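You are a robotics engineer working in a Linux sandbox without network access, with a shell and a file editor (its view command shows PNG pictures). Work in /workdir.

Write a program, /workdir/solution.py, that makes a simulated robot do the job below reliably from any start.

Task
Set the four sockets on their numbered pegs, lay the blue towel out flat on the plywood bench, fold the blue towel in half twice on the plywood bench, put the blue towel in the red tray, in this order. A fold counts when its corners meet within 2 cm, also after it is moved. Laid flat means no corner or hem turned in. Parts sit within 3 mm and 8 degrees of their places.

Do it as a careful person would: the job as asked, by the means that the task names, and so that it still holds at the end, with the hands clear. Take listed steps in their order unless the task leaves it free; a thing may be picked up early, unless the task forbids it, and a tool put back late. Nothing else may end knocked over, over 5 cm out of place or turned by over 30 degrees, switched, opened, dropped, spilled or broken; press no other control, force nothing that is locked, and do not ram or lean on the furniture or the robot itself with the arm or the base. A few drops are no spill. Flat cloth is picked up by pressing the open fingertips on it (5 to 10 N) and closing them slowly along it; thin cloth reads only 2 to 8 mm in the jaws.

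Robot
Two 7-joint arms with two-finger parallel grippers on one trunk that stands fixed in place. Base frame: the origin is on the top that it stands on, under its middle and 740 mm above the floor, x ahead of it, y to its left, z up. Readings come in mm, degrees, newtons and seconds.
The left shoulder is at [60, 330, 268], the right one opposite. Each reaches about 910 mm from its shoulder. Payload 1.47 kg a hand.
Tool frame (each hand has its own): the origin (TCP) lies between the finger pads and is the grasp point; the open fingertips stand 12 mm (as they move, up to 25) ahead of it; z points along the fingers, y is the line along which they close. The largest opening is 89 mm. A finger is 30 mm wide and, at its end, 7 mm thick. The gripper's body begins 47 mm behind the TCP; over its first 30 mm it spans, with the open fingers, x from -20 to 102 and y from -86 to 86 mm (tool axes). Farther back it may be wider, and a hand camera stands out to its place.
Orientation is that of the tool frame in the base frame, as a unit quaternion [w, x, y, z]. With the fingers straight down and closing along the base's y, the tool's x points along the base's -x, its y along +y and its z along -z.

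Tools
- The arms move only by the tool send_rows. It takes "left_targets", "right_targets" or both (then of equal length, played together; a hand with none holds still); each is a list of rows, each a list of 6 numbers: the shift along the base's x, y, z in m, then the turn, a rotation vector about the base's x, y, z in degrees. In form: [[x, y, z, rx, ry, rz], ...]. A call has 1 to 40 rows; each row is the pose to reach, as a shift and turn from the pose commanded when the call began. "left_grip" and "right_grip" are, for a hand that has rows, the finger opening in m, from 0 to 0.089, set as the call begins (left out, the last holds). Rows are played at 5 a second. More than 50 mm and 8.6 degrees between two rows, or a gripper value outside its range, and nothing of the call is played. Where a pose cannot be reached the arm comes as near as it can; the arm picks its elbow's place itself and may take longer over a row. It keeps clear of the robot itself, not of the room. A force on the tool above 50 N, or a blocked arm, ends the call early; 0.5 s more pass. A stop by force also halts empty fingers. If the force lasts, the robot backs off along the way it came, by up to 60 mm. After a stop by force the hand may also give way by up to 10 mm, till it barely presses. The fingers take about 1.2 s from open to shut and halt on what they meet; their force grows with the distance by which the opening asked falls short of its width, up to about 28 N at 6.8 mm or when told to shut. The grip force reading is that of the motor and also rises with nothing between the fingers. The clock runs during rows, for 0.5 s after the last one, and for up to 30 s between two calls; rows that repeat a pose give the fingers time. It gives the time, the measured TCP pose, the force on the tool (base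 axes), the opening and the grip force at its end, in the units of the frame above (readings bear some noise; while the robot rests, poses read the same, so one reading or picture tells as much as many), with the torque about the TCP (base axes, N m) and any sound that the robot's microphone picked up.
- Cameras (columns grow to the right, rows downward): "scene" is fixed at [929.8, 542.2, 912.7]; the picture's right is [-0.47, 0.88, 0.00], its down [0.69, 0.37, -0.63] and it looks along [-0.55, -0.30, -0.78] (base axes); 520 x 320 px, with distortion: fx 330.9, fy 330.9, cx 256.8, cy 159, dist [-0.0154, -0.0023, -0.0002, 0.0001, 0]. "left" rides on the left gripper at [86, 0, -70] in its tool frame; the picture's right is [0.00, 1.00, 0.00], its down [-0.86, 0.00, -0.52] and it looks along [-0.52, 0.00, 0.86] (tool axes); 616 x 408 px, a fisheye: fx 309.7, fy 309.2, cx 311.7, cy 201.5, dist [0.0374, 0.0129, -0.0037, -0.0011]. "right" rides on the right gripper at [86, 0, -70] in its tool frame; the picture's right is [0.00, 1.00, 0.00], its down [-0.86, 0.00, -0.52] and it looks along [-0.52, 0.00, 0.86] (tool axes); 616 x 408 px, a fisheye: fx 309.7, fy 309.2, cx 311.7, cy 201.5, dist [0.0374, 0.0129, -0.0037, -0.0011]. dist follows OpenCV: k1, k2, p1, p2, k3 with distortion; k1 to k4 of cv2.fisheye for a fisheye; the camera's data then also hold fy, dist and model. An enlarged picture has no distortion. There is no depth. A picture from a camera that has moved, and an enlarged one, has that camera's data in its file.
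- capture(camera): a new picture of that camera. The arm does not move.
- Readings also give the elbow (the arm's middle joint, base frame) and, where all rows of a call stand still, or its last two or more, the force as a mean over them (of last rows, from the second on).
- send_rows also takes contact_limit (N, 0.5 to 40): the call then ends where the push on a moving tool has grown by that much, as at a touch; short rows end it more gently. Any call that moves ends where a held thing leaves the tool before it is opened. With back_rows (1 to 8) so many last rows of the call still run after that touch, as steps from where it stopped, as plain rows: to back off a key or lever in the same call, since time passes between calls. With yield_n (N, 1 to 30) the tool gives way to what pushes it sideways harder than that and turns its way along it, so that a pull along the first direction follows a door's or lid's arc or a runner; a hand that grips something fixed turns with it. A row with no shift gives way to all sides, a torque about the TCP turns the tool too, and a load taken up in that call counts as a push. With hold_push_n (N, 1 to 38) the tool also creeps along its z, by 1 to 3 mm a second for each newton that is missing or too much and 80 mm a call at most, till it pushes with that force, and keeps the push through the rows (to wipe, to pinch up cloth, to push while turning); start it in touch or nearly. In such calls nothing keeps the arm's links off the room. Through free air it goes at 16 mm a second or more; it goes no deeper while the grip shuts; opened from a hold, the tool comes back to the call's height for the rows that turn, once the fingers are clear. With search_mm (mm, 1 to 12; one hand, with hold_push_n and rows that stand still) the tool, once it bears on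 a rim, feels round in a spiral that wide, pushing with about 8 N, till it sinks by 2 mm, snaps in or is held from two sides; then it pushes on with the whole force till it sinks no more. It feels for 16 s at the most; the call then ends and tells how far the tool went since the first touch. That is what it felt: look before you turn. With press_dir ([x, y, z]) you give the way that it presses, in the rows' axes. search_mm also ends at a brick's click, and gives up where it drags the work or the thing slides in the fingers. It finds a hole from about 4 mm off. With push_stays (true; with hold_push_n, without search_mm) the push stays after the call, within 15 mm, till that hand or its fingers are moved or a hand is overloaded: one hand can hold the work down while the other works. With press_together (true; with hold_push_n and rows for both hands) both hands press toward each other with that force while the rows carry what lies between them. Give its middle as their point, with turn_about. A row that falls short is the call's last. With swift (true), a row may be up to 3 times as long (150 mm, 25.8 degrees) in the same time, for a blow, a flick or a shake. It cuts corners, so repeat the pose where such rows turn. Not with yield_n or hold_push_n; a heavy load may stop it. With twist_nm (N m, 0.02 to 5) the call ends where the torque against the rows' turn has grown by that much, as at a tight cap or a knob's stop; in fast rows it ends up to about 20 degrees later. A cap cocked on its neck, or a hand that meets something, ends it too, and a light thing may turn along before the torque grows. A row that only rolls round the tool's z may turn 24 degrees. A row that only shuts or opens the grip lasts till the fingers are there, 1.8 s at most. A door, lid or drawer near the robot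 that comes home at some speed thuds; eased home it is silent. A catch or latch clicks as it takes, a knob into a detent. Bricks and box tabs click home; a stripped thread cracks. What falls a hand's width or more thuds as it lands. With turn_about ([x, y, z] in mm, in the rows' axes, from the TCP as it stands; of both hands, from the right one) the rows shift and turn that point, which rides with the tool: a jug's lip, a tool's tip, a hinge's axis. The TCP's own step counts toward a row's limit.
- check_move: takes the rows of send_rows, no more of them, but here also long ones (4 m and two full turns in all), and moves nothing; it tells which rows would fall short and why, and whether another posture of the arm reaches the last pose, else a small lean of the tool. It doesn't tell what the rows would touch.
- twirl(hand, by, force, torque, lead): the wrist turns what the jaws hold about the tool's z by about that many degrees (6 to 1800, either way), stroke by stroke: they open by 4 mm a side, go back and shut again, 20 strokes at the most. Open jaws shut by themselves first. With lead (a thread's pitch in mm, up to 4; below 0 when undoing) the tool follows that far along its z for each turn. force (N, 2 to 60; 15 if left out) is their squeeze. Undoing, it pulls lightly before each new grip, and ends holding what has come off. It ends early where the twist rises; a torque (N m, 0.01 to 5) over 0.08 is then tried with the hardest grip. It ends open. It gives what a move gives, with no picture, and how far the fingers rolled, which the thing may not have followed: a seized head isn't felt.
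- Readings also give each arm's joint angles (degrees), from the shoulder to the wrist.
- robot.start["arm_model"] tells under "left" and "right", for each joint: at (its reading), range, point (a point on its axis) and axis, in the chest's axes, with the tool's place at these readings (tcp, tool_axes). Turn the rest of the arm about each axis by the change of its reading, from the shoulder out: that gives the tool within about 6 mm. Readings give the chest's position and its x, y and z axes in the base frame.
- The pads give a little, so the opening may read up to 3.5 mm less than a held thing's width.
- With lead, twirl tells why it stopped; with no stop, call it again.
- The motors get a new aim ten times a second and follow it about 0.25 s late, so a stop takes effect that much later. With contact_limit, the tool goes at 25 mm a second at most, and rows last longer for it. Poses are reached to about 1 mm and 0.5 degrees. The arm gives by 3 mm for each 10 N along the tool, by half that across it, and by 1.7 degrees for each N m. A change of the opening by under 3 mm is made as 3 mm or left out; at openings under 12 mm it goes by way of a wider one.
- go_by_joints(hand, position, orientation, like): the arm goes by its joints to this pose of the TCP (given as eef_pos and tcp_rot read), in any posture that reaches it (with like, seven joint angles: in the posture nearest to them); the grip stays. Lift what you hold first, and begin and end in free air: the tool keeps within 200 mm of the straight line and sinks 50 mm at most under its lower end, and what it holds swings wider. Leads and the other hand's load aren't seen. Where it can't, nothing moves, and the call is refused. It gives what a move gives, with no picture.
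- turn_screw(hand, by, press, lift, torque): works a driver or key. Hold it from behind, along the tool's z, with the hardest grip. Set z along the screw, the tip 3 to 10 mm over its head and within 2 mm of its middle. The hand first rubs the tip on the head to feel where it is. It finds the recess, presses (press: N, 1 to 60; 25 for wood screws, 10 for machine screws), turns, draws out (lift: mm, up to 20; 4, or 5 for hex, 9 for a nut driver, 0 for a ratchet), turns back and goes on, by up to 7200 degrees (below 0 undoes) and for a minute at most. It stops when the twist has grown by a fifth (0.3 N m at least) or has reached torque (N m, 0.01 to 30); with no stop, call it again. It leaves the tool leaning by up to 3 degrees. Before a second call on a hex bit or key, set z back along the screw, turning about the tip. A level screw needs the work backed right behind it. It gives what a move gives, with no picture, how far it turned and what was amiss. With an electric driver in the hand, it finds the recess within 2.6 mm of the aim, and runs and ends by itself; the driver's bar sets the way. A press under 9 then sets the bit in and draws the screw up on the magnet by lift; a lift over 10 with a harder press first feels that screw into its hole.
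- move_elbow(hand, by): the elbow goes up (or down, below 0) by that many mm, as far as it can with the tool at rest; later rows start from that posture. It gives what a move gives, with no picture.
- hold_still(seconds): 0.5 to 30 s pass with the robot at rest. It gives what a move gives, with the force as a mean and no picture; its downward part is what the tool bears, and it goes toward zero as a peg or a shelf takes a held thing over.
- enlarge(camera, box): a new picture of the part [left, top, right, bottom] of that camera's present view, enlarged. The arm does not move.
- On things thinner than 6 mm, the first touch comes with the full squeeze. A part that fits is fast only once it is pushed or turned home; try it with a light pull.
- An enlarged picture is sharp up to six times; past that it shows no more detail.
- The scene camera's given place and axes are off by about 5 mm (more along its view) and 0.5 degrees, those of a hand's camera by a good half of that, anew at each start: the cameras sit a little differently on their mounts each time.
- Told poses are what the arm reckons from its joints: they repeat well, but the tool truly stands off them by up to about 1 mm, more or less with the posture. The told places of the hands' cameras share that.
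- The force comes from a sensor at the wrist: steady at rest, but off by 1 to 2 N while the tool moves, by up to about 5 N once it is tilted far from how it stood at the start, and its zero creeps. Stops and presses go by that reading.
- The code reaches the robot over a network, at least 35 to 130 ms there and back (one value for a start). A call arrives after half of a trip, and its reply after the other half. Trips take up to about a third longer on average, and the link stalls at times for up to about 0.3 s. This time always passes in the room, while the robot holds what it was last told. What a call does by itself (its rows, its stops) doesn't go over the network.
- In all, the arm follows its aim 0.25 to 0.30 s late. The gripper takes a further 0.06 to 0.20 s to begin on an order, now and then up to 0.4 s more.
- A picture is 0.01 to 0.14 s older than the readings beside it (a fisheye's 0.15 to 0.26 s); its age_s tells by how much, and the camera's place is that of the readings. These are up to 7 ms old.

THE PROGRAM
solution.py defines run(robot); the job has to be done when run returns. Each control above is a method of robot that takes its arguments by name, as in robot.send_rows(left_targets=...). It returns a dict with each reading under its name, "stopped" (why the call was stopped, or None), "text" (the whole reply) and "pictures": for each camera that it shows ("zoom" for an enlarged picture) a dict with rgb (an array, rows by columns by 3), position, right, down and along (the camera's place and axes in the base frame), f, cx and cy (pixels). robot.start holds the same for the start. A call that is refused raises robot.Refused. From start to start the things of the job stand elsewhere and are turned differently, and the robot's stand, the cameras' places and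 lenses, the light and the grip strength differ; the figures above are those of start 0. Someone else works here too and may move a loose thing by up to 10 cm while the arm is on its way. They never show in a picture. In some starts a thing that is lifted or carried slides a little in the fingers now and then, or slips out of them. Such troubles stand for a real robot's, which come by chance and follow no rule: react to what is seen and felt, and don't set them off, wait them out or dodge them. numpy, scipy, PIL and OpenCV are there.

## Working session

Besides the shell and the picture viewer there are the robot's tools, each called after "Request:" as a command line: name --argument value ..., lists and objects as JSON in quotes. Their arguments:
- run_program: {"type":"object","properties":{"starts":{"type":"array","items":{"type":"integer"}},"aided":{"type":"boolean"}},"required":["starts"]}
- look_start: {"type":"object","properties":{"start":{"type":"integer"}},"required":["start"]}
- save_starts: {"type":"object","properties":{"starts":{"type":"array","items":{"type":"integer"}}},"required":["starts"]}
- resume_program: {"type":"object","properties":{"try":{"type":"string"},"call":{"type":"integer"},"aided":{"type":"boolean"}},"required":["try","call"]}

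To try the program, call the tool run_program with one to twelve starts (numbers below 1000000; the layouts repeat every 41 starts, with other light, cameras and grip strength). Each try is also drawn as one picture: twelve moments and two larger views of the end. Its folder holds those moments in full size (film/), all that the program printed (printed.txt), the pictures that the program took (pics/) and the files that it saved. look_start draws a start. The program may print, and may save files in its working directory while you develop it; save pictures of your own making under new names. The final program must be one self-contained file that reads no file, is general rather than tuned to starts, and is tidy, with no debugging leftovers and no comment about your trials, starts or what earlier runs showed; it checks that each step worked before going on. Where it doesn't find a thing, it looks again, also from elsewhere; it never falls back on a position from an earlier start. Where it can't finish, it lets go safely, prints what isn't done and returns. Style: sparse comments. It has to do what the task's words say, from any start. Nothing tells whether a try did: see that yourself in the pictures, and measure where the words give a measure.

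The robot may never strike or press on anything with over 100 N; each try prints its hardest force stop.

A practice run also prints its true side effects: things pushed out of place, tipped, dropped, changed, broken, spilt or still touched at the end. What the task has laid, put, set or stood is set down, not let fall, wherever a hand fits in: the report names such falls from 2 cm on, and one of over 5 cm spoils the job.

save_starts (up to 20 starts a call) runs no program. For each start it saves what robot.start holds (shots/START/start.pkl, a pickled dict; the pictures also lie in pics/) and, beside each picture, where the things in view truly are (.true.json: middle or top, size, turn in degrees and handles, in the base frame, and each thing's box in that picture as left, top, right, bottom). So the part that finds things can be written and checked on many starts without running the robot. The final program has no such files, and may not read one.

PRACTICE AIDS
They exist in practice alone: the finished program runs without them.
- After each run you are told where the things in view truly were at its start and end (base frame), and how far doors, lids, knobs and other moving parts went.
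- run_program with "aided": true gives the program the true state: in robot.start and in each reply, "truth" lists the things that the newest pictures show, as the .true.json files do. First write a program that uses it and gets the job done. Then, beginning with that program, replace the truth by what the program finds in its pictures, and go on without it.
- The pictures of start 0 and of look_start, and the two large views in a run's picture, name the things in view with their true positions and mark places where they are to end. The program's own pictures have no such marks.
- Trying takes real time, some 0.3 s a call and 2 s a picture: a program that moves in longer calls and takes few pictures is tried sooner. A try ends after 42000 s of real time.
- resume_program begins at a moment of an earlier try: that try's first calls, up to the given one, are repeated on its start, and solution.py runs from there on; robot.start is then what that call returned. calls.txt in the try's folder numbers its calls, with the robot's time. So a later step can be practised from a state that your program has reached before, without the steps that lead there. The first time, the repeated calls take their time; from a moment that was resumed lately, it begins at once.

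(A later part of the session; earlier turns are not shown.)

```bash
cd /workdir && cat src/towel.py
```

```text
HOVER, LOW, HIGH = 150.0, 280.0, 860.0
HELD = 1.25
# Turning a half over: angle, share of the way, height. Kept low, so that the fold only rolls on and no slack is left.
TURN = ((35, 0.05, 35), (70, 0.15, 60), (105, 0.32, 75), (135, 0.52, 72), (160, 0.75, 50), (180, 1, 12))
PINCH, PLUCK, SCOOP, BITE = 36.0, 50.0, 55.0, 42.0


def on_tips(xy, z, yaw, lean=(0.0, 0.0)):
    """The pose that has the shut fingertips at this place."""
    p = pose(xy, z, yaw, lean)
    p[:3] += swing(p[4:]).apply(24 * UP)
    return p


def on_lower_tip(xy, z, opening, yaw, lean):
    p = pose(xy, z, yaw, lean)
    rot = tool_rot(p)
    p[:3] += rot.apply([0, np.sign(rot.apply([0, 1, 0])[2]) * opening / 2, -fingertip(opening)])
    return p


def tips_of(p):
    return p[:3] - swing(p[4:]).apply(24 * UP)


def shifted(p, by):
    return p + np.r_[by, 0, 0, 0, 0]


def beside(point, yaw, lean, back):
    """Camera down, the fingers toward this point from where yaw heads."""
    return pose(point[:2] + back * toward(yaw), point[2], yaw, -lean * toward(yaw))


class Spot:
    """A place to take hold, the heading along which the jaws close there, and that in which the cloth runs off.

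    From a closer view, update tells where the place has got to."""

    def __init__(self, xy, closing, inward=0.0, update=None, opening=PINCH, corner=False):
        self.xy, self.closing, self.inward = xy, closing, inward
        self.update, self.opening, self.corner = update, opening, corner
        self.caught = update is None

    @classmethod
    def on_hem(cls, sheet, hem, along):
        xy = hem.spot(along)
        return cls(xy, heading(hem.along), heading(hem.tip.inward), lambda seen: xy + sheet.slide(seen, xy))

    @classmethod
    def on_corner(cls, sheet, tip, inset=38, opening=PINCH):
        xy = tip.xy + inset * tip.inward
        return cls(xy, heading(tip.inward), heading(tip.inward), lambda seen: xy + sheet.slide(seen, xy), opening, True)

    @classmethod
    def on_side(cls, sheet, ends, near, inward, closing, inset, opening=PINCH):
        xy = sheet.nearest(near) + inset * inward
        return cls(xy, heading(inward) + closing, heading(inward), lambda seen: xy + sheet.slide(seen, xy, *ends), opening)

    @classmethod
    def anywhere(cls, xy, closing):
        def update(seen):
            if seen.depth(xy) < 8:
                raise Trouble("the towel does not lie as expected")
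            return xy

        return cls(xy, closing, closing, update, PLUCK)


class Landing:
    """Where the middle of a held line ends, its heading and its way of travel.

    The descent tells how far back and how high it goes till then; beyond is the room that the hands need after it."""

    def __init__(self, end, angle, n, descent, beyond=0):
        self.end, self.angle, self.n, self.descent, self.beyond = end, angle, n, descent, beyond

    def stations(self, span):
        return [(self.end - back * self.n, self.angle, span, z) for back, z in self.descent]


class Overhang(Landing):
    """The doubled towel, drawn in over the bench's edge so that no corner hooks under, till one pair of corners juts out.

    There a hand can take both layers by their faces. The other, the keeper, still holds that end of the fold."""

    def __init__(self, edge, inward, skew, keeper):
        n, hang = toward(heading(inward) - skew), LONG / 2 - 12
        self.edge, self.inward, self.skew, self.sense = edge, inward, skew, np.sign(skew)
        self.keeper, self.out = keeper, -self.sense * across(n)
        self.near = edge - (41 + abs(skew) / 6) * inward
        self.far = self.near - SHORT * self.out
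        start, angle = hang + 115, 90 + wrap(heading(self.out) + (-90 if keeper == "left" else 90))
        super().__init__((self.near + self.far) / 2 + (hang - 3) * n, angle, n,
                         [(start, hang + 22), (start, hang - 65), (160, 95), (65, 70), (0, 8)])
        self.holds = [self.end + s * (SHORT / 2 - 19) * self.out for s in (1, -1)]

    def stations(self, span):
        """It sets out less askew, so that all corners hang beyond the edge."""
        stations, turn = super().stations(span), 1.2 * (self.skew - 20 * self.sense)
        shift = span / 2 * (self.out - toward(heading(self.out) + turn))
        return [(middle + shift, angle + turn, span, z) for middle, angle, _, z in stations[:2]] + stations[2:]

    def keeping(self, yaw, tilt):
        """The keeper's way when this half is turned over."""
        a, b = self.holds
        return [on_tips(a + share * (b - a), z, yaw - self.sense * angle, -tilt * toward(angle)[1] * self.n) for angle, share, z in TURN]

    def taking(self, arms):
        """For each way of the other hand: cost, place of its lower fingertip, poses that bring it there, way over."""
        for lean, slant, camera in itertools.product((58, 45), (10, -10, 30), (0, 180)):
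            yaw = arms.easy_yaw(other(self.keeper), self.near, heading(self.n) + camera)
            attitudes = [(yaw + self.sense * (angle - 90) * (1 - slant / 90),
                          lean * toward(heading(self.n) + self.sense * slant * toward(angle)[1])) for angle, *_ in ((0,), *TURN)]
            tip, low = self.near + 23 * self.n - 19 * self.out, max(-48, 16 - 84 * toward(lean)[1])
            p = on_lower_tip(tip, low, 84, *attitudes[0])
            points = p[:3] + tool_rot(p).apply(hand_points(84))
            clear = max(-3, ((points[points[:, 2] < 6, :2] - self.edge) @ self.inward).max() + 4)
            if clear < 14:
                under = [on_lower_tip(tip - back * self.inward, z, 84, *attitudes[0])
                         for back, z in ((50, 70), (50, low), (clear, low), (clear, 9), (0, 9))]
                way = self.far + 23 * self.n + 25 * self.out - tip
                over = [on_tips(tip + share * way, z, *attitude) for (_, share, z), attitude in zip(TURN, attitudes[1:])]
                yield (58 - lean) / 8 + abs(slant - 10) / 15 + (clear + 3) / 2, tip, under, over


class ClothHands:
    """Pinching, hanging and laying, with the choice of where."""

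    def __init__(self, worker):
        self.worker, self.arms, self.eyes, self.bench = worker, worker.arms, worker.eyes, worker.bench
        self.holding = {}
        self.spoilt = []

    def map_room(self, tray):
        def inside(mask):
            return (ndimage.distance_transform_edt(mask) - ndimage.distance_transform_edt(~mask)) * bench.grid.step

        bench = self.bench
        xy = bench.grid.points()[..., :2]
        bench.relief = np.maximum(WALL_TOP * ndimage.binary_dilation(bench.wall), RIM_TOP * (abs(tray.gap(xy) + 2) < 9))
        free = ~bench.wall & (tray.gap(xy) > 0) & (bench.rail.gap(xy) > 0) & (np.linalg.norm(xy, axis=2) > 55)
        for hand in HANDS:
            free &= np.linalg.norm(xy - self.arms.shoulder[hand][:2], axis=2) > 68
        self.room, self.clear = inside(free & bench.top), inside(free)
        cells = xy[::4, ::4][self.room[::4, ::4] > 10]
        self.cells = cells[self.awkward("left", cells) + self.awkward("right", cells) < 40]
        self.centre = self.cells[np.argmin(self.cramped(self.cells, 250) / 20 + self.awkward_pair(
            self.cells + [0, 230], self.cells - [0, 230]))]
        self.spot = self.cells[np.argmin(self.cramped(self.cells, 220) + (((self.cells - [300, 0]) / 14) ** 2).sum(1))]

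    def cramped(self, xy, margin):
        return (np.maximum(0, margin - self.bench.lookup(self.room, xy)) / 10) ** 2

    def hemmed_in(self, xy, margin):
        """As cramped, but beyond the bench's edge there is room."""
        return (np.maximum(0, margin - self.bench.lookup(self.clear, xy)) / 10) ** 2

    def awkward(self, hand, xy):
        """A quick guess at the strain of working at these places."""
        own, apart = (np.linalg.norm(xy - self.arms.shoulder[h][:2], axis=-1) for h in (hand, other(hand)))
        return ((np.maximum(0, 300 - own) / 45) ** 2 + (np.maximum(0, own - 540) / 55) ** 2
                + (np.maximum(0, 300 - apart) / 30) ** 2 + (np.maximum(0, 130 - xy[..., 0]) / 30) ** 2)

    def awkward_pair(self, a, b):
        sine = (a - b)[..., 1] / np.linalg.norm(a - b, axis=-1)
        return np.minimum(self.awkward("left", a) + self.awkward("right", b) + 2 * (1 - sine) ** 4,
                          self.awkward("left", b) + self.awkward("right", a) + 2 * (1 + sine) ** 4)

    def aloft(self, hand, xy, z, yaw):
        """The fingertips at this place, as nearly down as the arm's length allows."""
        out = self.arms.outward(hand, xy)
        sense = 1 if self.arms.stretch(hand, on_tips(xy, z, yaw)) > 400 else -1
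        for lean in range(0, 64, 3):
            p = on_tips(xy, max(z, 7 + lean / 4), yaw, sense * lean * out)
            if 190 < self.arms.stretch(hand, p) < 610:
                break
        return p

    def toil(self, hand, p, opening=PINCH):
        """The strain of a pose; without bound where the hand would touch something other than the bench."""
        points = p[:3] + tool_rot(p).apply(hand_points(opening))
        height = self.bench.height(points[:, :2], margin=6, cloth=0)
        return math.inf if ((height > 0) & (points[:, 2] < height + 5)).any() else self.arms.strain(hand, p)

    def worst(self, hand, poses):
        return max(self.toil(hand, p) for p in poses)

    def pinches(self, hand, spot, stroke=0):
        """Cost and pose of each way for this hand to take hold there, or to stroke this far outward."""
        options = []
        for turn, pitch in itertools.product((0, -180, 180), (0, -12, -24, 12, 24)):
            yaw = self.arms.easy_yaw(hand, spot.xy, spot.closing + 90, 180) + turn
            p = on_tips(spot.xy + np.sign(pitch) * 8 * toward(yaw), abs(pitch) / 4, yaw, pitch * toward(yaw))
            cost = max(self.toil(hand, shifted(p, -out * toward(spot.inward)), spot.opening) for out in {0, stroke})
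            cost += abs(pitch) / (4 if spot.opening == SCOOP else 15) + 5 * sum(dist(p, old) < 14 for old in self.spoilt)
            options.append((cost, p))
        return cheapest(options)

    def singles(self, hands, spot, cost=0.0, stroke=0):
        return [(cost + more, {hand: (p, spot)}) for hand in hands for more, p in self.pinches(hand, spot, stroke)]

    def pairings(self, left, right):
        crossing = 2 * (1 - unit(left.xy - right.xy)[1]) ** 4
        for (cost, p), (more, q) in itertools.product(self.pinches("left", left), self.pinches("right", right)):
            gap = min(hand_gap(p, q), hand_gap(on_tips(left.xy, 0, p[3]), on_tips(right.xy, 0, q[3])))
            if gap > 16 and crossing < 8.5:
                yield cost + more + crossing + (max(0, 45 - gap) / 16) ** 2, {"left": (p, left), "right": (q, right)}

    def hover(self, p):
        return raised(p, HOVER - p[2])

    def approach(self, grips):
        """Brings the hands, one after the other, over their pinches if the way down is open."""
        arms = self.arms
        for order in itertools.permutations(grips):
            ways = {hand: [arms.aim[hand]] for hand in grips}
            for hand in order:
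                for p in arms.way(hand, self.hover(grips[hand][0]), TRAVEL):
                    for h in grips:
                        ways[h].append(p if h == hand else ways[h][-1])
            if arms.possible({h: ways[h] + [grips[h][0]] for h in grips}):
                for hand in order:
                    p, spot = grips[hand]
                    arms.move(hand, *arms.way(hand, self.hover(p), TRAVEL), grip=spot.opening)
                return True
        return False

    def reach(self, options):
        """Approaches the cheapest option that works; each is a cost and, hand by hand, a pose and its spot."""
        for (_, grips), afresh in itertools.product(cheapest(options, 12), (False, True)):
            for hand in HANDS:
                if hand not in self.holding and (afresh or hand not in grips or self.arms.astray(hand)):
                    self.worker.park(hand)
            if self.approach(grips):
                return grips
        raise Trouble("the towel is out of reach")

    def glance(self, hand):
        return Sheet(self.bench, [self.eyes.look(hand)], self.arms.aim[hand], half=300, step=1.0)

    def take(self, options):
        """Both hands look before either touches, and they close together, so that neither pulls the other's place away."""
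        grips, poses = self.reach(options), {}
        self.spoilt += [p for p, _ in grips.values()]
        for hand, (p, spot) in grips.items():
            poses[hand] = shifted(p, spot.update(self.glance(hand)) - spot.xy)
        self.arms.follow({hand: [self.hover(p), raised(p, 30)] for hand, p in poses.items()})
        for hand, (_, spot) in grips.items():
            self.holding[hand] = spot
            if spot.opening == SCOOP:
                self.sweep(hand, poses.pop(hand), spot, (46, 38, 29, 21, 13, 7), 4.3)
                self.clamp([hand])
            elif spot.opening == PLUCK and self.pluck(hand, poses[hand]):
                del poses[hand]
        self.pinch(poses)
        if min(map(self.arms.width, grips)) < HELD:
            raise Trouble("the pinch is empty")
        del self.spoilt[-len(grips):]
        return grips

    def touch(self, hand, p):
        halt = self.arms.attempt({hand: [raised(p, -5)]}, contact_limit=4)
        if not halt or "reach" in halt:
            raise Trouble("the fingers met nothing")

    def pluck(self, hand, p):
        """Takes a fold that stands up. Tells whether there was one."""
        self.arms.move(hand, raised(p, 22))
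        self.arms.grip(hand, 0)
        return self.arms.width(hand) > HELD

    def pinch(self, poses):
        arms = self.arms
        for wider, press in ((0, 7), (8, 10)):
            if not poses:
                break
            for hand, p in poses.items():
                opening = self.holding[hand].opening + wider
                arms.move(hand, raised(p, 16), grip=opening)
                self.touch(hand, p)
            for width, rows in ((opening, 3), (6, 2)):
                arms.grip(list(poses), width, rows=rows, hold_push_n=press, press_dir=[0, 0, -1])
            self.clamp(poses)
            poses = {hand: p for hand, p in poses.items() if arms.width(hand) < HELD}

    def clamp(self, hands):
        """Eases the press, under which the jaws may leave out their last step with its squeeze."""
        self.arms.send({hand: [raised(self.arms.aim[hand], 1.8)] for hand in hands}, {hand: 0 for hand in hands})

    def sweep(self, hand, p, spot, openings, thick):
        """The inner finger pins cloth this thick while the outer one, on the bench, sweeps it up or out."""
        arms, tips, inward = self.arms, tips_of(p), toward(spot.inward)

        def stance(opening, z):
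            slope = thick / max(opening, 24)
            xy = tips[:2] + (SCOOP / 2 - opening) * inward
            return on_lower_tip(xy, tips[2] + z + 7 * slope, opening, p[3], p[4:] + math.degrees(slope) * inward)

        arms.move(hand, stance(SCOOP, 18))
        self.touch(hand, stance(SCOOP, 0))
        z = arms.aim[hand][2] - stance(SCOOP, 2)[2]
        for opening in (SCOOP, *openings):
            arms.send({hand: [stance(opening, z)]}, {hand: opening})

    def flatten(self, spot):
        """Draws out a ridge that lies between the fingers."""
        (hand, (p, _)), = self.reach(self.singles(HANDS, spot, stroke=24)).items()
        self.sweep(hand, shifted(p, spot.update(self.glance(hand)) - spot.xy), spot, (63, 71, 78, 85), 0.1)
        self.arms.attempt({hand: [shifted(self.arms.aim[hand], -8 * toward(spot.inward))]})
        self.arms.withdraw(hand, 80)

    def line(self):
        """Middle, heading and length of the line from the right fingertips to the left."""
        a, b = (tips_of(self.arms.aim[hand])[:2] for hand in HANDS)
        return (a + b) / 2, 90 + wrap(heading(a - b) - 90), dist(a, b)

    def abreast(self, stations, turns):
        """Way points of both hands; a station is a line's middle, heading, length and height."""
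        return {hand: [self.aloft(hand, middle + self.worker.side(hand) * span / 2 * toward(angle), z, angle + turns[hand])
                       for middle, angle, span, z in stations] for hand in HANDS}

    def turns(self):
        return {hand: self.arms.aim[hand][3] - self.line()[1] for hand in HANDS}

    def hoist(self, z, longest):
        """Lifts what both hands hold and pulls it taut."""
        arms, turns = self.arms, self.turns()
        middle, angle, span = self.line()
        for share in (0, 0.3, 0.6, 1):
            stations = [(middle + share * u ** 2 * (self.centre - middle), angle, span - 4, u * z) for u in (1 / 3, 2 / 3, 1)]
            taut = self.abreast([(stations[-1][0], angle, longest, z)], turns)
            ways = self.abreast(stations, turns)
            if arms.possible({hand: ways[hand] + taut[hand] for hand in HANDS}):
                break
        else:
            raise Trouble("the towel cannot be lifted there")
        arms.follow(ways, speed=130)
        self.tauten(longest)

    def tauten(self, longest):
        arms, (middle, angle, _) = self.arms, self.line()
        taut = self.abreast([(middle, angle, longest, tips_of(arms.aim["left"])[2])], self.turns())

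        def tension():
            return (arms.force("right") - arms.force("left"))[:2] @ toward(angle) / 2

        slack = tension()
        for _ in range(4):
            if not arms.attempt(taut, contact_limit=2.2) or tension() > slack + 1.3:
                break
        self.check_hold()
        return self.line()[2]

    def check_hold(self):
        if min(self.arms.width(hand) for hand in self.holding) < 1:
            raise Trouble("the towel slipped")

    def descent(self, hang, drag, last=7):
        """How far short of its end and how high the held edge goes while a hanging sheet is laid."""
        taut = [(hang * u ** 2 + drag * (0.6 * u ** 3 + 0.4 * u), hang * u) for u in (0.85, 0.65, 0.45, 0.25)]
        return [(hang + drag + 45, hang + 22), *taut, (0, last)]

    def lay_places(self, shape, full_drag, sides, onward, last):
        """Where to lay a hanging sheet; shape is its outline along and behind the held line."""
        cover = np.linspace(np.linspace(shape[0], shape[1], 5), np.linspace(shape[3], shape[2], 5), 6).reshape(-1, 2)
        hang, span = cover[:, 1].max(), self.line()[2]
        for angle, side, drag in itertools.product(range(0, 181, 10), sides, (full_drag, 5)):
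            e = toward(angle)
            n = side * across(e)

            def place(s, t):
                return self.cells + s * e - t * n

            cost = np.max([self.cramped(place(s, t), 40) + self.hemmed_in(place(s, t + drag), 10) / 3 for s, t in cover], 0)
            cost[cost > 40] = math.inf
            for back, weight in ((0, 1), (hang + drag + 45, 0.15)):
                cost += weight * (self.awkward("left", place(span / 2, back)) + self.awkward("right", place(-span / 2, back)))
            cost += 2 * (1 - e[1]) ** 4 + onward(place) + (full_drag - drag) / 20
            for _ in range(2):
                best = int(np.argmin(cost))
                yield cost[best], Landing(self.cells[best], angle, n, self.descent(hang, drag, last), 35)
                cost = cost + 99 * (np.linalg.norm(self.cells - self.cells[best], axis=1) < 35)

    def lay(self, places):
        """Draws what hangs between the hands down on the bench, at the cheapest of these landings that works."""
        arms, turns = self.arms, self.turns()
        middle, angle, span = self.line()
        options = []
        for cost, place in cheapest(places, 50):
            down = place.stations(span - 3)
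            over = [(middle + s * (down[0][0] - middle), angle + s * (down[0][1] - angle), *down[0][2:]) for s in (0.25, 0.5, 0.75, 1)]
            over, down = self.abreast(over, turns), self.abreast(down, turns)
            cost += sum(self.worst(hand, way + [shifted(way[-1], place.beyond * place.n)]) for hand, way in down.items())
            options.append((cost + abs(place.angle - angle) / 60, place, over, down))
        for _, place, over, down in cheapest(options):
            if arms.possible({hand: [*over[hand], shifted(way[0], -20 * place.n), *way] for hand, way in down.items()}):
                arms.follow(over, speed=140)
                arms.wait(0.5)
                self.check_hold()
                arms.follow(down, speed=110)
                return place
        raise Trouble("there is no room for the towel")

    def release(self, hands):
        hands = list(hands)
        for hand in hands:
            del self.holding[hand]
        self.arms.grip(hands, 30)
        self.arms.attempt({hand: [raised(self.arms.aim[hand], 100)] for hand in hands})

    def unpinch(self, n):
        """Lands the two held corners tip outward, draws them taut and opens the pinches while pressing."""
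        arms, line = self.arms, toward(self.line()[1])

        def moved(*steps):
            return {hand: [raised(shifted(arms.aim[hand], out * self.worker.side(hand) * line + on * n), up)
                           for out, on, up in steps] for hand in HANDS}

        arms.follow(moved((-10, -3, -13), (-17, -5, -21), (-3, 13, -21)), speed=60)
        for hand in HANDS:
            arms.attempt({hand: [raised(arms.aim[hand], -12)]}, contact_limit=4)
        self.holding = {}
        arms.send(moved(*[(0, 0, -2.4)] * 4), {hand: 40 for hand in HANDS})
        arms.attempt(moved((14, 14, 0)), speed=60)
        arms.attempt(moved((0, 0, 100)))

    def turn_over(self, place):
        """Takes the jutting corners from below and above, and with both hands turns their half over onto the other."""
        arms, keeper, hand = self.arms, place.keeper, other(place.keeper)
        options = cheapest((cost + self.worst(hand, under + over), tip, under, over) for cost, tip, under, over in place.taking(arms))
        for (_, tip, under, over), tilt in itertools.product(options, (35, 15, 0)):
            keeping = place.keeping(arms.aim[keeper][3], tilt)
            if arms.possible({hand: under + over, keeper: [arms.aim[keeper]] * len(under) + keeping}):
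                break
        else:
            raise Trouble("the corners are out of reach")
        arms.move(hand, *under[:2], grip=84)
        arms.move(hand, *under[2:], contact_limit=6)
        for opening in (62, 40, 20, 0):
            arms.send({hand: [on_lower_tip(tip, 9, opening, under[0][3], under[0][4:])]}, {hand: opening})
        if arms.width(hand) < HELD:
            arms.move(hand, under[0], grip=84)
            raise Trouble("the corners were missed")
        self.holding[hand] = Spot(tip, 0)
        arms.follow({hand: over, keeper: keeping}, speed=100)
        self.check_hold()
        del self.holding[hand]
        p = on_lower_tip(tips_of(over[-1]), 20, 24, over[-1][3], over[-1][4:])
        arms.send({hand: [p]}, {hand: 24})
        p = raised(shifted(p, -45 * unit(p[4:])), 20)
        arms.move(hand, p, speed=60)
        arms.move(hand, raised(p, 100))
        self.release([keeper])

    def pat_down(self, hand, places):
        """Lets go of a scooped edge and presses it flat."""
        arms, p = self.arms, self.arms.aim[hand]
        del self.holding[hand]
        arms.grip(hand, 40)
        arms.move(hand, raised(p, 40))
        for by in places:
            arms.move(hand, raised(shifted(p, by), 32), grip=12)
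            arms.attempt({hand: [raised(arms.aim[hand], -45)]}, contact_limit=6)
            arms.move(hand, raised(arms.aim[hand], 50))

    def dangle(self, hand, z=HIGH, turn=0):
        """Lets the towel hang from level fingers, high over the open bench."""
        way = turn - 80 * self.worker.side(hand)
        return on_tips(self.spot, z, way, 95 * toward(way))

    def find_tail(self, hand, tip):
        """Goes round the hanging towel's lower end, camera down. Gives nothing if that is out of view."""
        arms, views = self.arms, []
        yaws = self.worker.side(hand) * np.array([97, 67, 37]) - np.clip(tip[1], -40, 40) / 5
        for yaw in yaws[::1 if abs(arms.aim[hand][3]) > 55 else -1]:
            arms.attempt({hand: [beside(tip - 28 * UP, yaw, 60, 160)]}, grips={hand: OPEN})
            sights = low_points(self.eyes.look(hand), tip[:2])
            if sights:
                views.append(sights)
                tail = Tail(views, tip)
                tip = np.clip(tail.tip, at(self.spot - 130, LOW), at(self.spot + 130, LOW + 170))
            elif not views:
                break
        return tail if len(views) > 1 and dist(tail.tip, tip) < 1 else None

    def close_on(self, hand, tail, opening):
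        """Comes up from below, the pads as nearly along the corner's plane as may be. Tells whether it holds."""
        arms, options = self.arms, []
        for yaw in self.worker.side(hand) * np.arange(20, 101, 5):
            way = [beside(tail.hold - 45 * UP, yaw, 85, 130), beside(tail.hold - 45 * UP, yaw, 108, 60), beside(tail.hold, yaw, 108, 5)]
            askew = abs(wrap(yaw - tail.plane, 180))
            if askew < 33 and dist(beside(tail.hold, yaw, 0, 377)[:2], arms.shoulder[hand][:2]) > 250:
                options.append((askew ** 2 + (abs(yaw) - 55) ** 2 / 5, way))
        for _, way in cheapest(options):
            if arms.possible({hand: way}):
                arms.move(hand, *way[:2], grip=opening)
                arms.move(hand, way[2], speed=90)
                arms.grip(hand, 0)
                if arms.width(hand) > HELD:
                    self.holding[hand] = Spot(tail.hold, 0, corner=True)
                    return True
                arms.move(hand, way[0], grip=OPEN)
                break
        return False

    def catch(self, hand, opening):
        """Hangs the towel up and takes its lowest corner flat between the other hand's pads, which leaves no crease."""
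        arms, free = self.arms, other(hand)
        heights = itertools.cycle((HIGH, 760, 660) if self.holding[hand].corner else (670, 590, 760, HIGH))
        z, turns, tip = next(heights), [0], at(self.spot, LOW + 50)
        if arms.astray(free) or dist(arms.aim[free][:2], self.spot) < 150 or arms.aim[free][2] < 280:
            self.worker.park(free)
        if arms.aim[hand][2] < 200:
            arms.move(hand, arms.here(hand, z=200))
        for _ in range(9):
            if len(turns) > 1 or dist(arms.aim[hand], self.dangle(hand, z, turns[0])) > 1:
                arms.move(hand, *(self.dangle(hand, z, turn) for turn in turns), speed=200)
                arms.wait(1)
            self.check_hold()
            tail, turn = self.find_tail(free, tip), turns[-1]
            if not tail:
                z, turns, tip = next(heights), [turn], at(self.spot, LOW + 50)
                arms.attempt({free: [beside(tip, 60 * self.worker.side(free), 60, 220)]})
            elif tail.doubt < 3.5 and self.close_on(free, tail, opening):
                return
            else:
                askew = 55 * self.worker.side(free) - tail.plane
                more = min((t - turn for t in range(-45, 46, 5) if abs(t - turn) > 18), key=lambda t: abs(wrap(askew - t, 180)))
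                turns = np.linspace(turn, turn + more, 5)
                tip = at(self.spot, 0) + Rotation.from_euler("z", more, degrees=True).apply(tail.tip - at(self.spot, 0))
        raise Trouble("no corner was caught")

    def level(self, upper):
        """Brings both holds side by side, fingers down, by turning the line between them."""
        arms, lower, side = self.arms, other(upper), self.worker.side(upper)
        radius = max(85, 0.4 * dist(arms.aim[upper][:3], arms.aim[lower][:3]))
        half = radius * toward(90 * side)
        arms.follow({upper: [pose(self.spot + 0.8 * half, 340 + radius, 0, 45 * toward(-50 * side)), pose(self.spot + half, 340, 90 * side)],
                     lower: [beside(at(self.spot - 0.7 * half, 340), -75 * side, 55, 0), pose(self.spot - half, 340, -90 * side)]}, speed=200)
        self.check_hold()

    def keep_one(self):
        """After a mishap: lets go with all but one hand that is worth going on with, and names it."""
        arms = self.arms
        aloft = [hand for hand, spot in self.holding.items() if arms.width(hand) > 1 and (arms.pos(hand)[2] > 90 or spot.caught)]
        for hand in [hand for hand in self.holding if hand not in aloft[:1]]:
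            self.release([hand])
        return aloft[0] if aloft else None

    def let_go(self):
        """Puts down whatever is still held, in the open."""
        arms, hand = self.arms, self.keep_one()
        if hand and arms.pos(hand)[2] > 90:
            way = unit(self.centre - arms.shoulder[other(hand)][:2])
            arms.attempt({hand: [self.aloft(hand, self.centre + t * way, z, arms.azimuth(hand, self.centre))
                                 for t, z in ((-60, 520), (70, 40))]}, speed=200)
        if hand:
            self.release([hand])
        for hand in HANDS:
            arms.withdraw(hand, HOVER)
```

```bash
cd /workdir && cat src/folder.py
```

```text
SHARE = 0.38


class TowelFolder:
    def __init__(self, worker):
        self.worker, self.arms, self.eyes, self.bench = worker, worker.arms, worker.eyes, worker.bench
        self.hands = ClothHands(worker)
        self.fold_places, self.loose, self.led = [], None, np.zeros(2)
        self.spreads = self.strokes = self.lifts = 0

    def do_all(self):
        self.begin()
        hand, mishaps = None, 0
        for _ in range(30):
            try:
                if hand:
                    self.gather(hand)
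                if self.advance(self.look()):
                    return
                hand, mishaps = None, 0
            except Trouble:
                hand, mishaps = self.hands.keep_one(), mishaps + 1
                if not hand or mishaps % 3 == 0:
                    hand = self.hands.let_go()
                if mishaps > 8:
                    break
        raise Trouble("the towel is not " + ("laid out and folded" if self.loose is None else "in the tray"))

    def advance(self, sheet):
        """Checks how the towel lies and takes the next step; a spoilt fold is undone. Tells whether all is done."""
        fault = sheet.faults().max()
        if sheet.misfit(LONG / 2, SHORT / 2) > 18:
            self.loose = None
        if self.loose is not None:
            if self.tray.gap(sheet.line).max() < 0:
                return True
            self.stow(sheet)
        elif self.lifts < 2 and fault < min(1 + self.strokes / 4, 1.5):
            self.lifts += 1
            self.fold(sheet)
        elif self.strokes < 3 and 1 < fault < 3:
            self.strokes += 1
            self.hands.flatten(Spot.on_corner(sheet, sheet.tip_near(sheet.corners()[sheet.faults().argmax()], 30), 41, SCOOP))
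        elif self.spreads < 4 and self.long_hems(sheet):
            self.spread(sheet)
        else:
            self.gather(*self.hands.take(self.first_holds(sheet)))
        return False

    def begin(self):
        bench, pictures = self.bench, self.worker.survey(VIEWS)
        bench.draw(pictures)
        if not bench.tray.any():
            raise Trouble("the tray was not found")
        self.tray = Tray(pictures, bench.grid.xy(np.argwhere(bench.tray).mean(0)[::-1]))
        self.hands.map_room(self.tray)
        cells = np.argwhere(bench.cloth)[:, ::-1]
        self.near = bench.grid.xy(cells.mean(0)) if len(cells) else self.hands.centre
        self.axis = toward(90)
        self.plan_folds()

    def overhead(self, xy, z):
        arms, free, options = self.arms, [hand for hand in HANDS if hand not in self.hands.holding], []
        for hand, yaw, pitch in itertools.product(free, range(-180, 180, 15), (16, 30, 44)):
            back = 63 + (pitch - 16) * (z + 70) / 55
            p = pitched(xy - back * toward(yaw), z, arms.easy_yaw(hand, xy, yaw), pitch)
            cost = arms.strain(hand, p) + 6 * (toward(yaw) @ self.axis) ** 2 + dist(arms.aim[hand][:2], xy) / 400
            options.append((cost + (pitch - 16) / 3, hand, p))
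        for afresh in (False, True):
            for _, hand, p in cheapest(options, 10):
                if other(hand) in free:
                    self.worker.park(other(hand))
                if afresh or arms.astray(hand):
                    self.worker.park(hand)
                way = [arms.here(hand, z=max(arms.aim[hand][2], TRAVEL)), p]
                if arms.possible({hand: way}):
                    arms.move(hand, *way, grip=OPEN)
                    return self.eyes.look(hand)
        raise Trouble("there is no view of the towel")

    def look(self):
        pictures, xy = [], self.near
        for _ in range(4):
            pictures.append(self.overhead(xy, 400 if self.loose is None else 270))
            sheet = Sheet(self.bench, pictures, self.near)
            self.near, self.axis = sheet.middle, sheet.axis
            if not len(sheet.hidden):
                break
            xy = (sheet.middle + sheet.hidden[len(sheet.hidden) // 2]) / 2
        return sheet

    def lay(self, shape, drag, sides, onward, last=7):
        place = self.hands.lay(self.hands.lay_places(shape, drag, sides, onward, last))
        self.near, self.axis = place.end - np.mean([t for _, t in shape]) * place.n, toward(place.angle)
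        return place.n

    def first_holds(self, sheet):
        """Well inside the outline, since a pinch at a tucked edge would crease it for good."""
        hands, middle = self.hands, sheet.line.mean(0)
        radius = np.clip(250 * (sheet.area / LONG / SHORT - 0.3), 0, 130)
        places = [(max(0, 45 - sheet.depth(xy)) / 2 + abs(dist(xy, middle) - radius) / 10
                   + min(hands.awkward(hand, xy) for hand in HANDS) / 4 + hands.cramped(xy, 60), xy)
                  for xy in Grid(middle, 160, 16).points()[..., :2].reshape(-1, 2) if sheet.depth(xy) > 12]
        for (cost, xy), turn in itertools.product(cheapest(places, 12), (0, 45, -45, 90)):
            yield from hands.singles(HANDS, Spot.anywhere(xy, heading(sheet.axis) + turn), cost + abs(turn) / 90)

    def hold_diagonal(self, hand):
        """From one hold to two opposite corners. Names the hand that caught the second, which is never wound up."""
        hands, opening = self.hands, OPEN
        for _ in range(6):
            hands.catch(hand, opening)
            hands.level(hand)
            if hands.holding[hand].corner:
                if hands.tauten(520) > 480:
                    return other(hand)
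                opening = 44  # The towel hangs doubled; narrow jaws take one corner of a pair.
            hands.release([hand])
            hand = other(hand)
        raise Trouble("no two corners were found")

    def gather(self, hand):
        """Lays the towel down doubled along a diagonal, and opens it by the long hem of the upper half."""
        hands = self.hands
        self.loose, self.spreads = None, 0

        def onward(place):
            return hands.awkward(other(hand), place(-110 * self.worker.side(hand), 110))

        for _ in range(6):
            hand = self.hold_diagonal(hand)
            half = hands.line()[2] / 2 + 25
            hem = self.take_peak(other(hand), self.lay([(half, -15), (120, 220), (-120, 220), (-half, -15)], 50, (1, -1), onward))
            if hem:
                return self.lay_open(hem, True)
        raise Trouble("no corner lies open")

    def take_peak(self, hand, n):
        """This hand lets go and takes the far end of the other's long hem, if that lies open."""
        hands, middle = self.hands, self.hands.line()[0]
        kept = tips_of(self.arms.aim[other(hand)])[:2]
        hands.release([hand])
        guess = middle + 110 * unit(middle - kept) - 150 * n
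        picture = self.overhead(guess + 30 * n, 260)
        sheet = Sheet(self.bench, [picture], guess, half=300, step=1.0)
        hems = [hem for hem in sheet.hems(10, 48) if 320 < dist(hem.tip.xy, kept) < 470
                and (middle - hem.tip.xy) @ n > 70 and hem.tip.inward @ n > 0.4]
        hem = max(hems, key=lambda hem: hem.along @ unit(kept - middle), default=None)
        if hem is None or sheet.covered(hem, picture):
            return None
        hands.take(hands.singles([hand], Spot.on_corner(sheet, hem.tip)))
        return hem

    def long_hems(self, sheet):
        """Cost, hem and two holds for each long hem with a sound corner. A hold keeps well off a doubled corner."""
        hems, options = sheet.hems(13, 56), []
        for hem in hems if sheet.area > 0.5 * LONG * SHORT else ():
            twin = next((h for h in hems if h.along @ hem.along < -0.95 and dist(h.tip.xy, hem.place(LONG - 5, 0)) < 30), None)
            if twin:
                cost = (hem.tip.flaw + twin.tip.flaw + abs(dist(hem.tip.xy, twin.tip.xy) - LONG)) / 3
                options.append((cost, hem, Spot.on_corner(sheet, hem.tip), Spot.on_corner(sheet, twin.tip)))
            elif hem.tip.flaw < 10 and 330 < hem.free < 475:
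                far = Spot.on_hem(sheet, hem, min(LONG - 100, hem.free - 50))
                options.append((hem.tip.flaw / 3 + 15 + (LONG - hem.free) / 40, hem, Spot.on_corner(sheet, hem.tip), far))
        return options

    def spread(self, sheet):
        """Lays the towel out from near the two ends of a long hem, best not the one that led last time."""
        hands, ways = self.hands, self.long_hems(sheet)
        self.spreads += 1
        grips = hands.take((cost + more / 2 - 7 * hem.inside @ self.led, grips) for cost, hem, a, b in ways
                           for spots in ((a, b), (b, a)) for more, grips in hands.pairings(*spots))
        hem, far = next((hem, far) for _, hem, _, far in ways if any(far is spot for _, spot in grips.values()))
        self.lay_open(hem, far.corner)

    def lay_open(self, hem, neatly):
        """The held hem leads, so that it is not turned over."""
        hands = self.hands
        side = -np.sign(across(toward(hands.line()[1])) @ hem.inside)
        hands.hoist(310, 440)

        def onward(place):
            return hands.awkward_pair(place(0, -25), place(0, 250)) + hands.awkward_pair(place(190, 235), place(-190, 235)) / 4

        self.led = self.lay([(225, -35), (225, 262), (-225, 262), (-225, -35)], 70, [side], onward, 26 if neatly else 7)
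        self.strokes = self.lifts = 0
        if neatly:
            hands.unpinch(self.led)
        else:
            hands.release(HANDS)

    def overhangs(self, ends, inward, step):
        """Cost and landing for the places along this side of the bench where both folds can be made."""
        arms, hands, edges = self.arms, self.hands, np.linspace(*ends, int(dist(*ends) / step))
        for edge, skew, keeper in itertools.product(edges, (20, -20, 25, -25, 33, -33, 45, -45), HANDS):
            place, hand = Overhang(edge, inward, skew, keeper), other(keeper)
            if abs(place.angle - 90) > 115 or arms.radius(hand, place.near) > 720:
                continue
            hems = np.linspace(place.near, place.far, 7)
            cost = hands.hemmed_in(np.linspace(hems - 90 * place.n, hems + LONG / 2 * place.n, 7), 45).max()
            if cost < 18:
                cost += abs(skew) / 10 + (max(0, abs(place.angle - 90) - 60) / 20) ** 2
                for h, xy in zip((keeper, keeper, hand), place.holds + place.holds[1:]):
                    cost += hands.toil(h, hands.aloft(h, xy, 8, arms.easy_yaw(h, xy, place.angle, 180)))
                if cost < math.inf:
                    yield cost + min((more + hands.worst(hand, [under[1], over[2], over[-1]])
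                                      for more, _, under, over in place.taking(arms)), default=math.inf), place

    def find_edge(self, place):
        """How much farther in the bench's edge lies than was thought."""
        picture = self.overhead(place.edge + 70 * place.inward, 300)
        line = at(place.edge, 0) + np.outer(np.arange(-120, 121, 4), at(across(place.inward), 0))
        points = line + np.arange(-30, 31)[:, None, None] * at(place.inward, 0)
        wood = picture.sample(points, woody(picture).astype(np.float32)).mean(1)
        return (ndimage.gaussian_filter1d(wood, 2, order=1).argmax() - 30) * place.inward

    def plan_folds(self):
        corners = self.bench.corners
        sides = [(ends, unit(corners.mean(0) - ends.mean(0))) for ends in np.stack([corners, np.roll(corners, -1, 0)], 1)]
        for step in (30, 8):
            for _, place in cheapest((option for side in sides for option in self.overhangs(*side, step)), 1):
                ends = place.edge + self.find_edge(place) + np.outer((-60, 60), across(place.inward))
                self.fold_places = cheapest(self.overhangs(ends, place.inward, 8), 50)
            if self.fold_places:
                return
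        raise Trouble("there is no room to fold the towel")

    def twist(self, place, turns):
        """The cost to the last joints of folding there, if the hands are turned so against the line between them."""
        keeper, yaws = place.keeper, {hand: place.angle + turns[hand] for hand in HANDS}
        return sum((abs(yaw - self.arms.azimuth(hand, xy)) / 100) ** 6 for hand, yaw, xy in (
            (keeper, yaws[keeper], place.holds[0]), (keeper, yaws[keeper] - 180 * place.sense, place.holds[1]),
            (other(keeper), yaws[other(keeper)], place.holds[1])))

    def fold_spots(self, sheet, sides):
        """The ends of the line midway between the short hems. The corners themselves may be a little out."""
        shares = np.linspace(0.2, 0.8, 9)
        hems = [[sheet.nearest((1 - s) * a + s * b) for s in shares] for a, b in zip(sides[0], sides[1][::-1])]
        run, first = np.polyfit(shares, np.mean(hems, 0), 1)
        return [Spot.on_side(sheet, ends, xy, way, 90, 19) for ends, xy, way in zip(sides, (first, first + run), (unit(run), -unit(run)))]

    def fold(self, sheet):
        """Lifts the towel by the line across its middle, lays the two halves down together and folds that across."""
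        hands, options = self.hands, []
        for sides in itertools.permutations(sheet.corners().reshape(2, 2, 2)):
            spots = self.fold_spots(sheet, sides)
            for cost, grips in cheapest(hands.pairings(*spots), 40):
                turns = {hand: p[3] - 90 - wrap(spots[1].inward - 90) for hand, (p, _) in grips.items()}
                options.append((cost + min(more + self.twist(place, turns) for more, place in self.fold_places), grips))
        hands.take(options)
        hands.hoist(LONG / 2 + 23, SHORT - 20)
        place = hands.lay((cost + self.twist(place, hands.turns()), place) for cost, place in self.fold_places)
        place.holds = [tips_of(self.arms.aim[hand])[:2] for hand in (place.keeper, other(place.keeper))]
        self.near, self.axis = (place.end + place.far) / 2, place.out
        hands.release([other(place.keeper)])
        self.find_pairs(place)
        hands.turn_over(place)
        self.axis, self.loose = place.n, unit(place.far - place.end)

    def find_pairs(self, place):
        """Where the doubled towel's corners really are; the jutting ones droop."""
        picture = self.overhead(place.near - 80 * place.out + 30 * place.n, 260)
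        near, far = (max(Sheet(self.bench, [picture], self.near, z, 330, 1.0).line, key=lambda xy: xy @ (way - place.n))
                     for z, way in ((-20, place.out), (2, -place.out)))
        if dist(near, place.near) > 25 or dist(far, place.far) > 25:
            raise Trouble("the first fold does not lie true")
        place.near, place.far = near - 6 * place.inward, far - 2 * place.n

    def find_tray(self):
        tray = Tray([self.overhead(self.tray.middle, 380)], self.tray.middle)
        if tray.sure and max(dist(tray.middle, self.tray.middle), 2 * abs(wrap(tray.yaw - self.tray.yaw, 180))) > 10:
            self.tray = tray
            self.hands.map_room(tray)

    def tray_hand(self):
        return min(HANDS, key=lambda hand: self.hands.awkward(hand, self.tray.middle))

    def stow(self, sheet):
        """Takes the packet by the end with the four corners, so that they stay together, and draws it down into the tray."""
        self.find_tray()
        arms, hands, hand = self.arms, self.hands, self.tray_hand()
        corners = sheet.corners()
        k = np.argmax(corners @ self.loose)
        ends = corners[[k, 3 - k]]
        inward = unit(corners.mean(0) - ends.mean(0))
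        sense = np.sign((ends[0] - ends[1]) @ across(-inward))
        spot = Spot.on_side(sheet, ends, [1 - SHARE, SHARE] @ ends, inward, 0, BITE - SCOOP / 2, SCOOP)
        hang = LONG / 2 - BITE + 8

        def ways(p):
            """Cost, direction and way points of laying it along the tray, the held end leading."""
            for n in (toward(self.tray.yaw), -toward(self.tray.yaw)):
                yaw = arms.easy_yaw(hand, self.tray.middle, p[3] + heading(n) - heading(-inward))
                end = self.tray.middle + 70 * n + (0.5 - SHARE) * SHORT / 2 * sense * across(n)
                down = [hands.aloft(hand, end - back * n, z + 6, yaw) for back, z in hands.descent(hang, 40, 4)]
                yield hands.worst(hand, down), n, down

        hands.take((cost + min(way[0] for way in ways(p)), {hand: (p, spot)}) for cost, p in hands.pinches(hand, spot))
        p = arms.aim[hand]
        for _, n, down in cheapest(ways(p)):
            over = [raised(shifted(p, 30 * inward), 100), raised(shifted(p, 120 * inward), hang + 65), raised(down[0], 40)]
            if arms.possible({hand: over + down}):
                arms.move(hand, *over, speed=130)
                arms.wait(1)
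                hands.check_hold()
                arms.move(hand, *down, speed=100)
                self.near, self.axis, self.loose = self.tray.middle, n, n + sense * across(n)
                hands.pat_down(hand, [10 * n + (SHARE * SHORT / 2 - 22) * sense * across(n)])
                return
        raise Trouble("the tray is out of reach")
```

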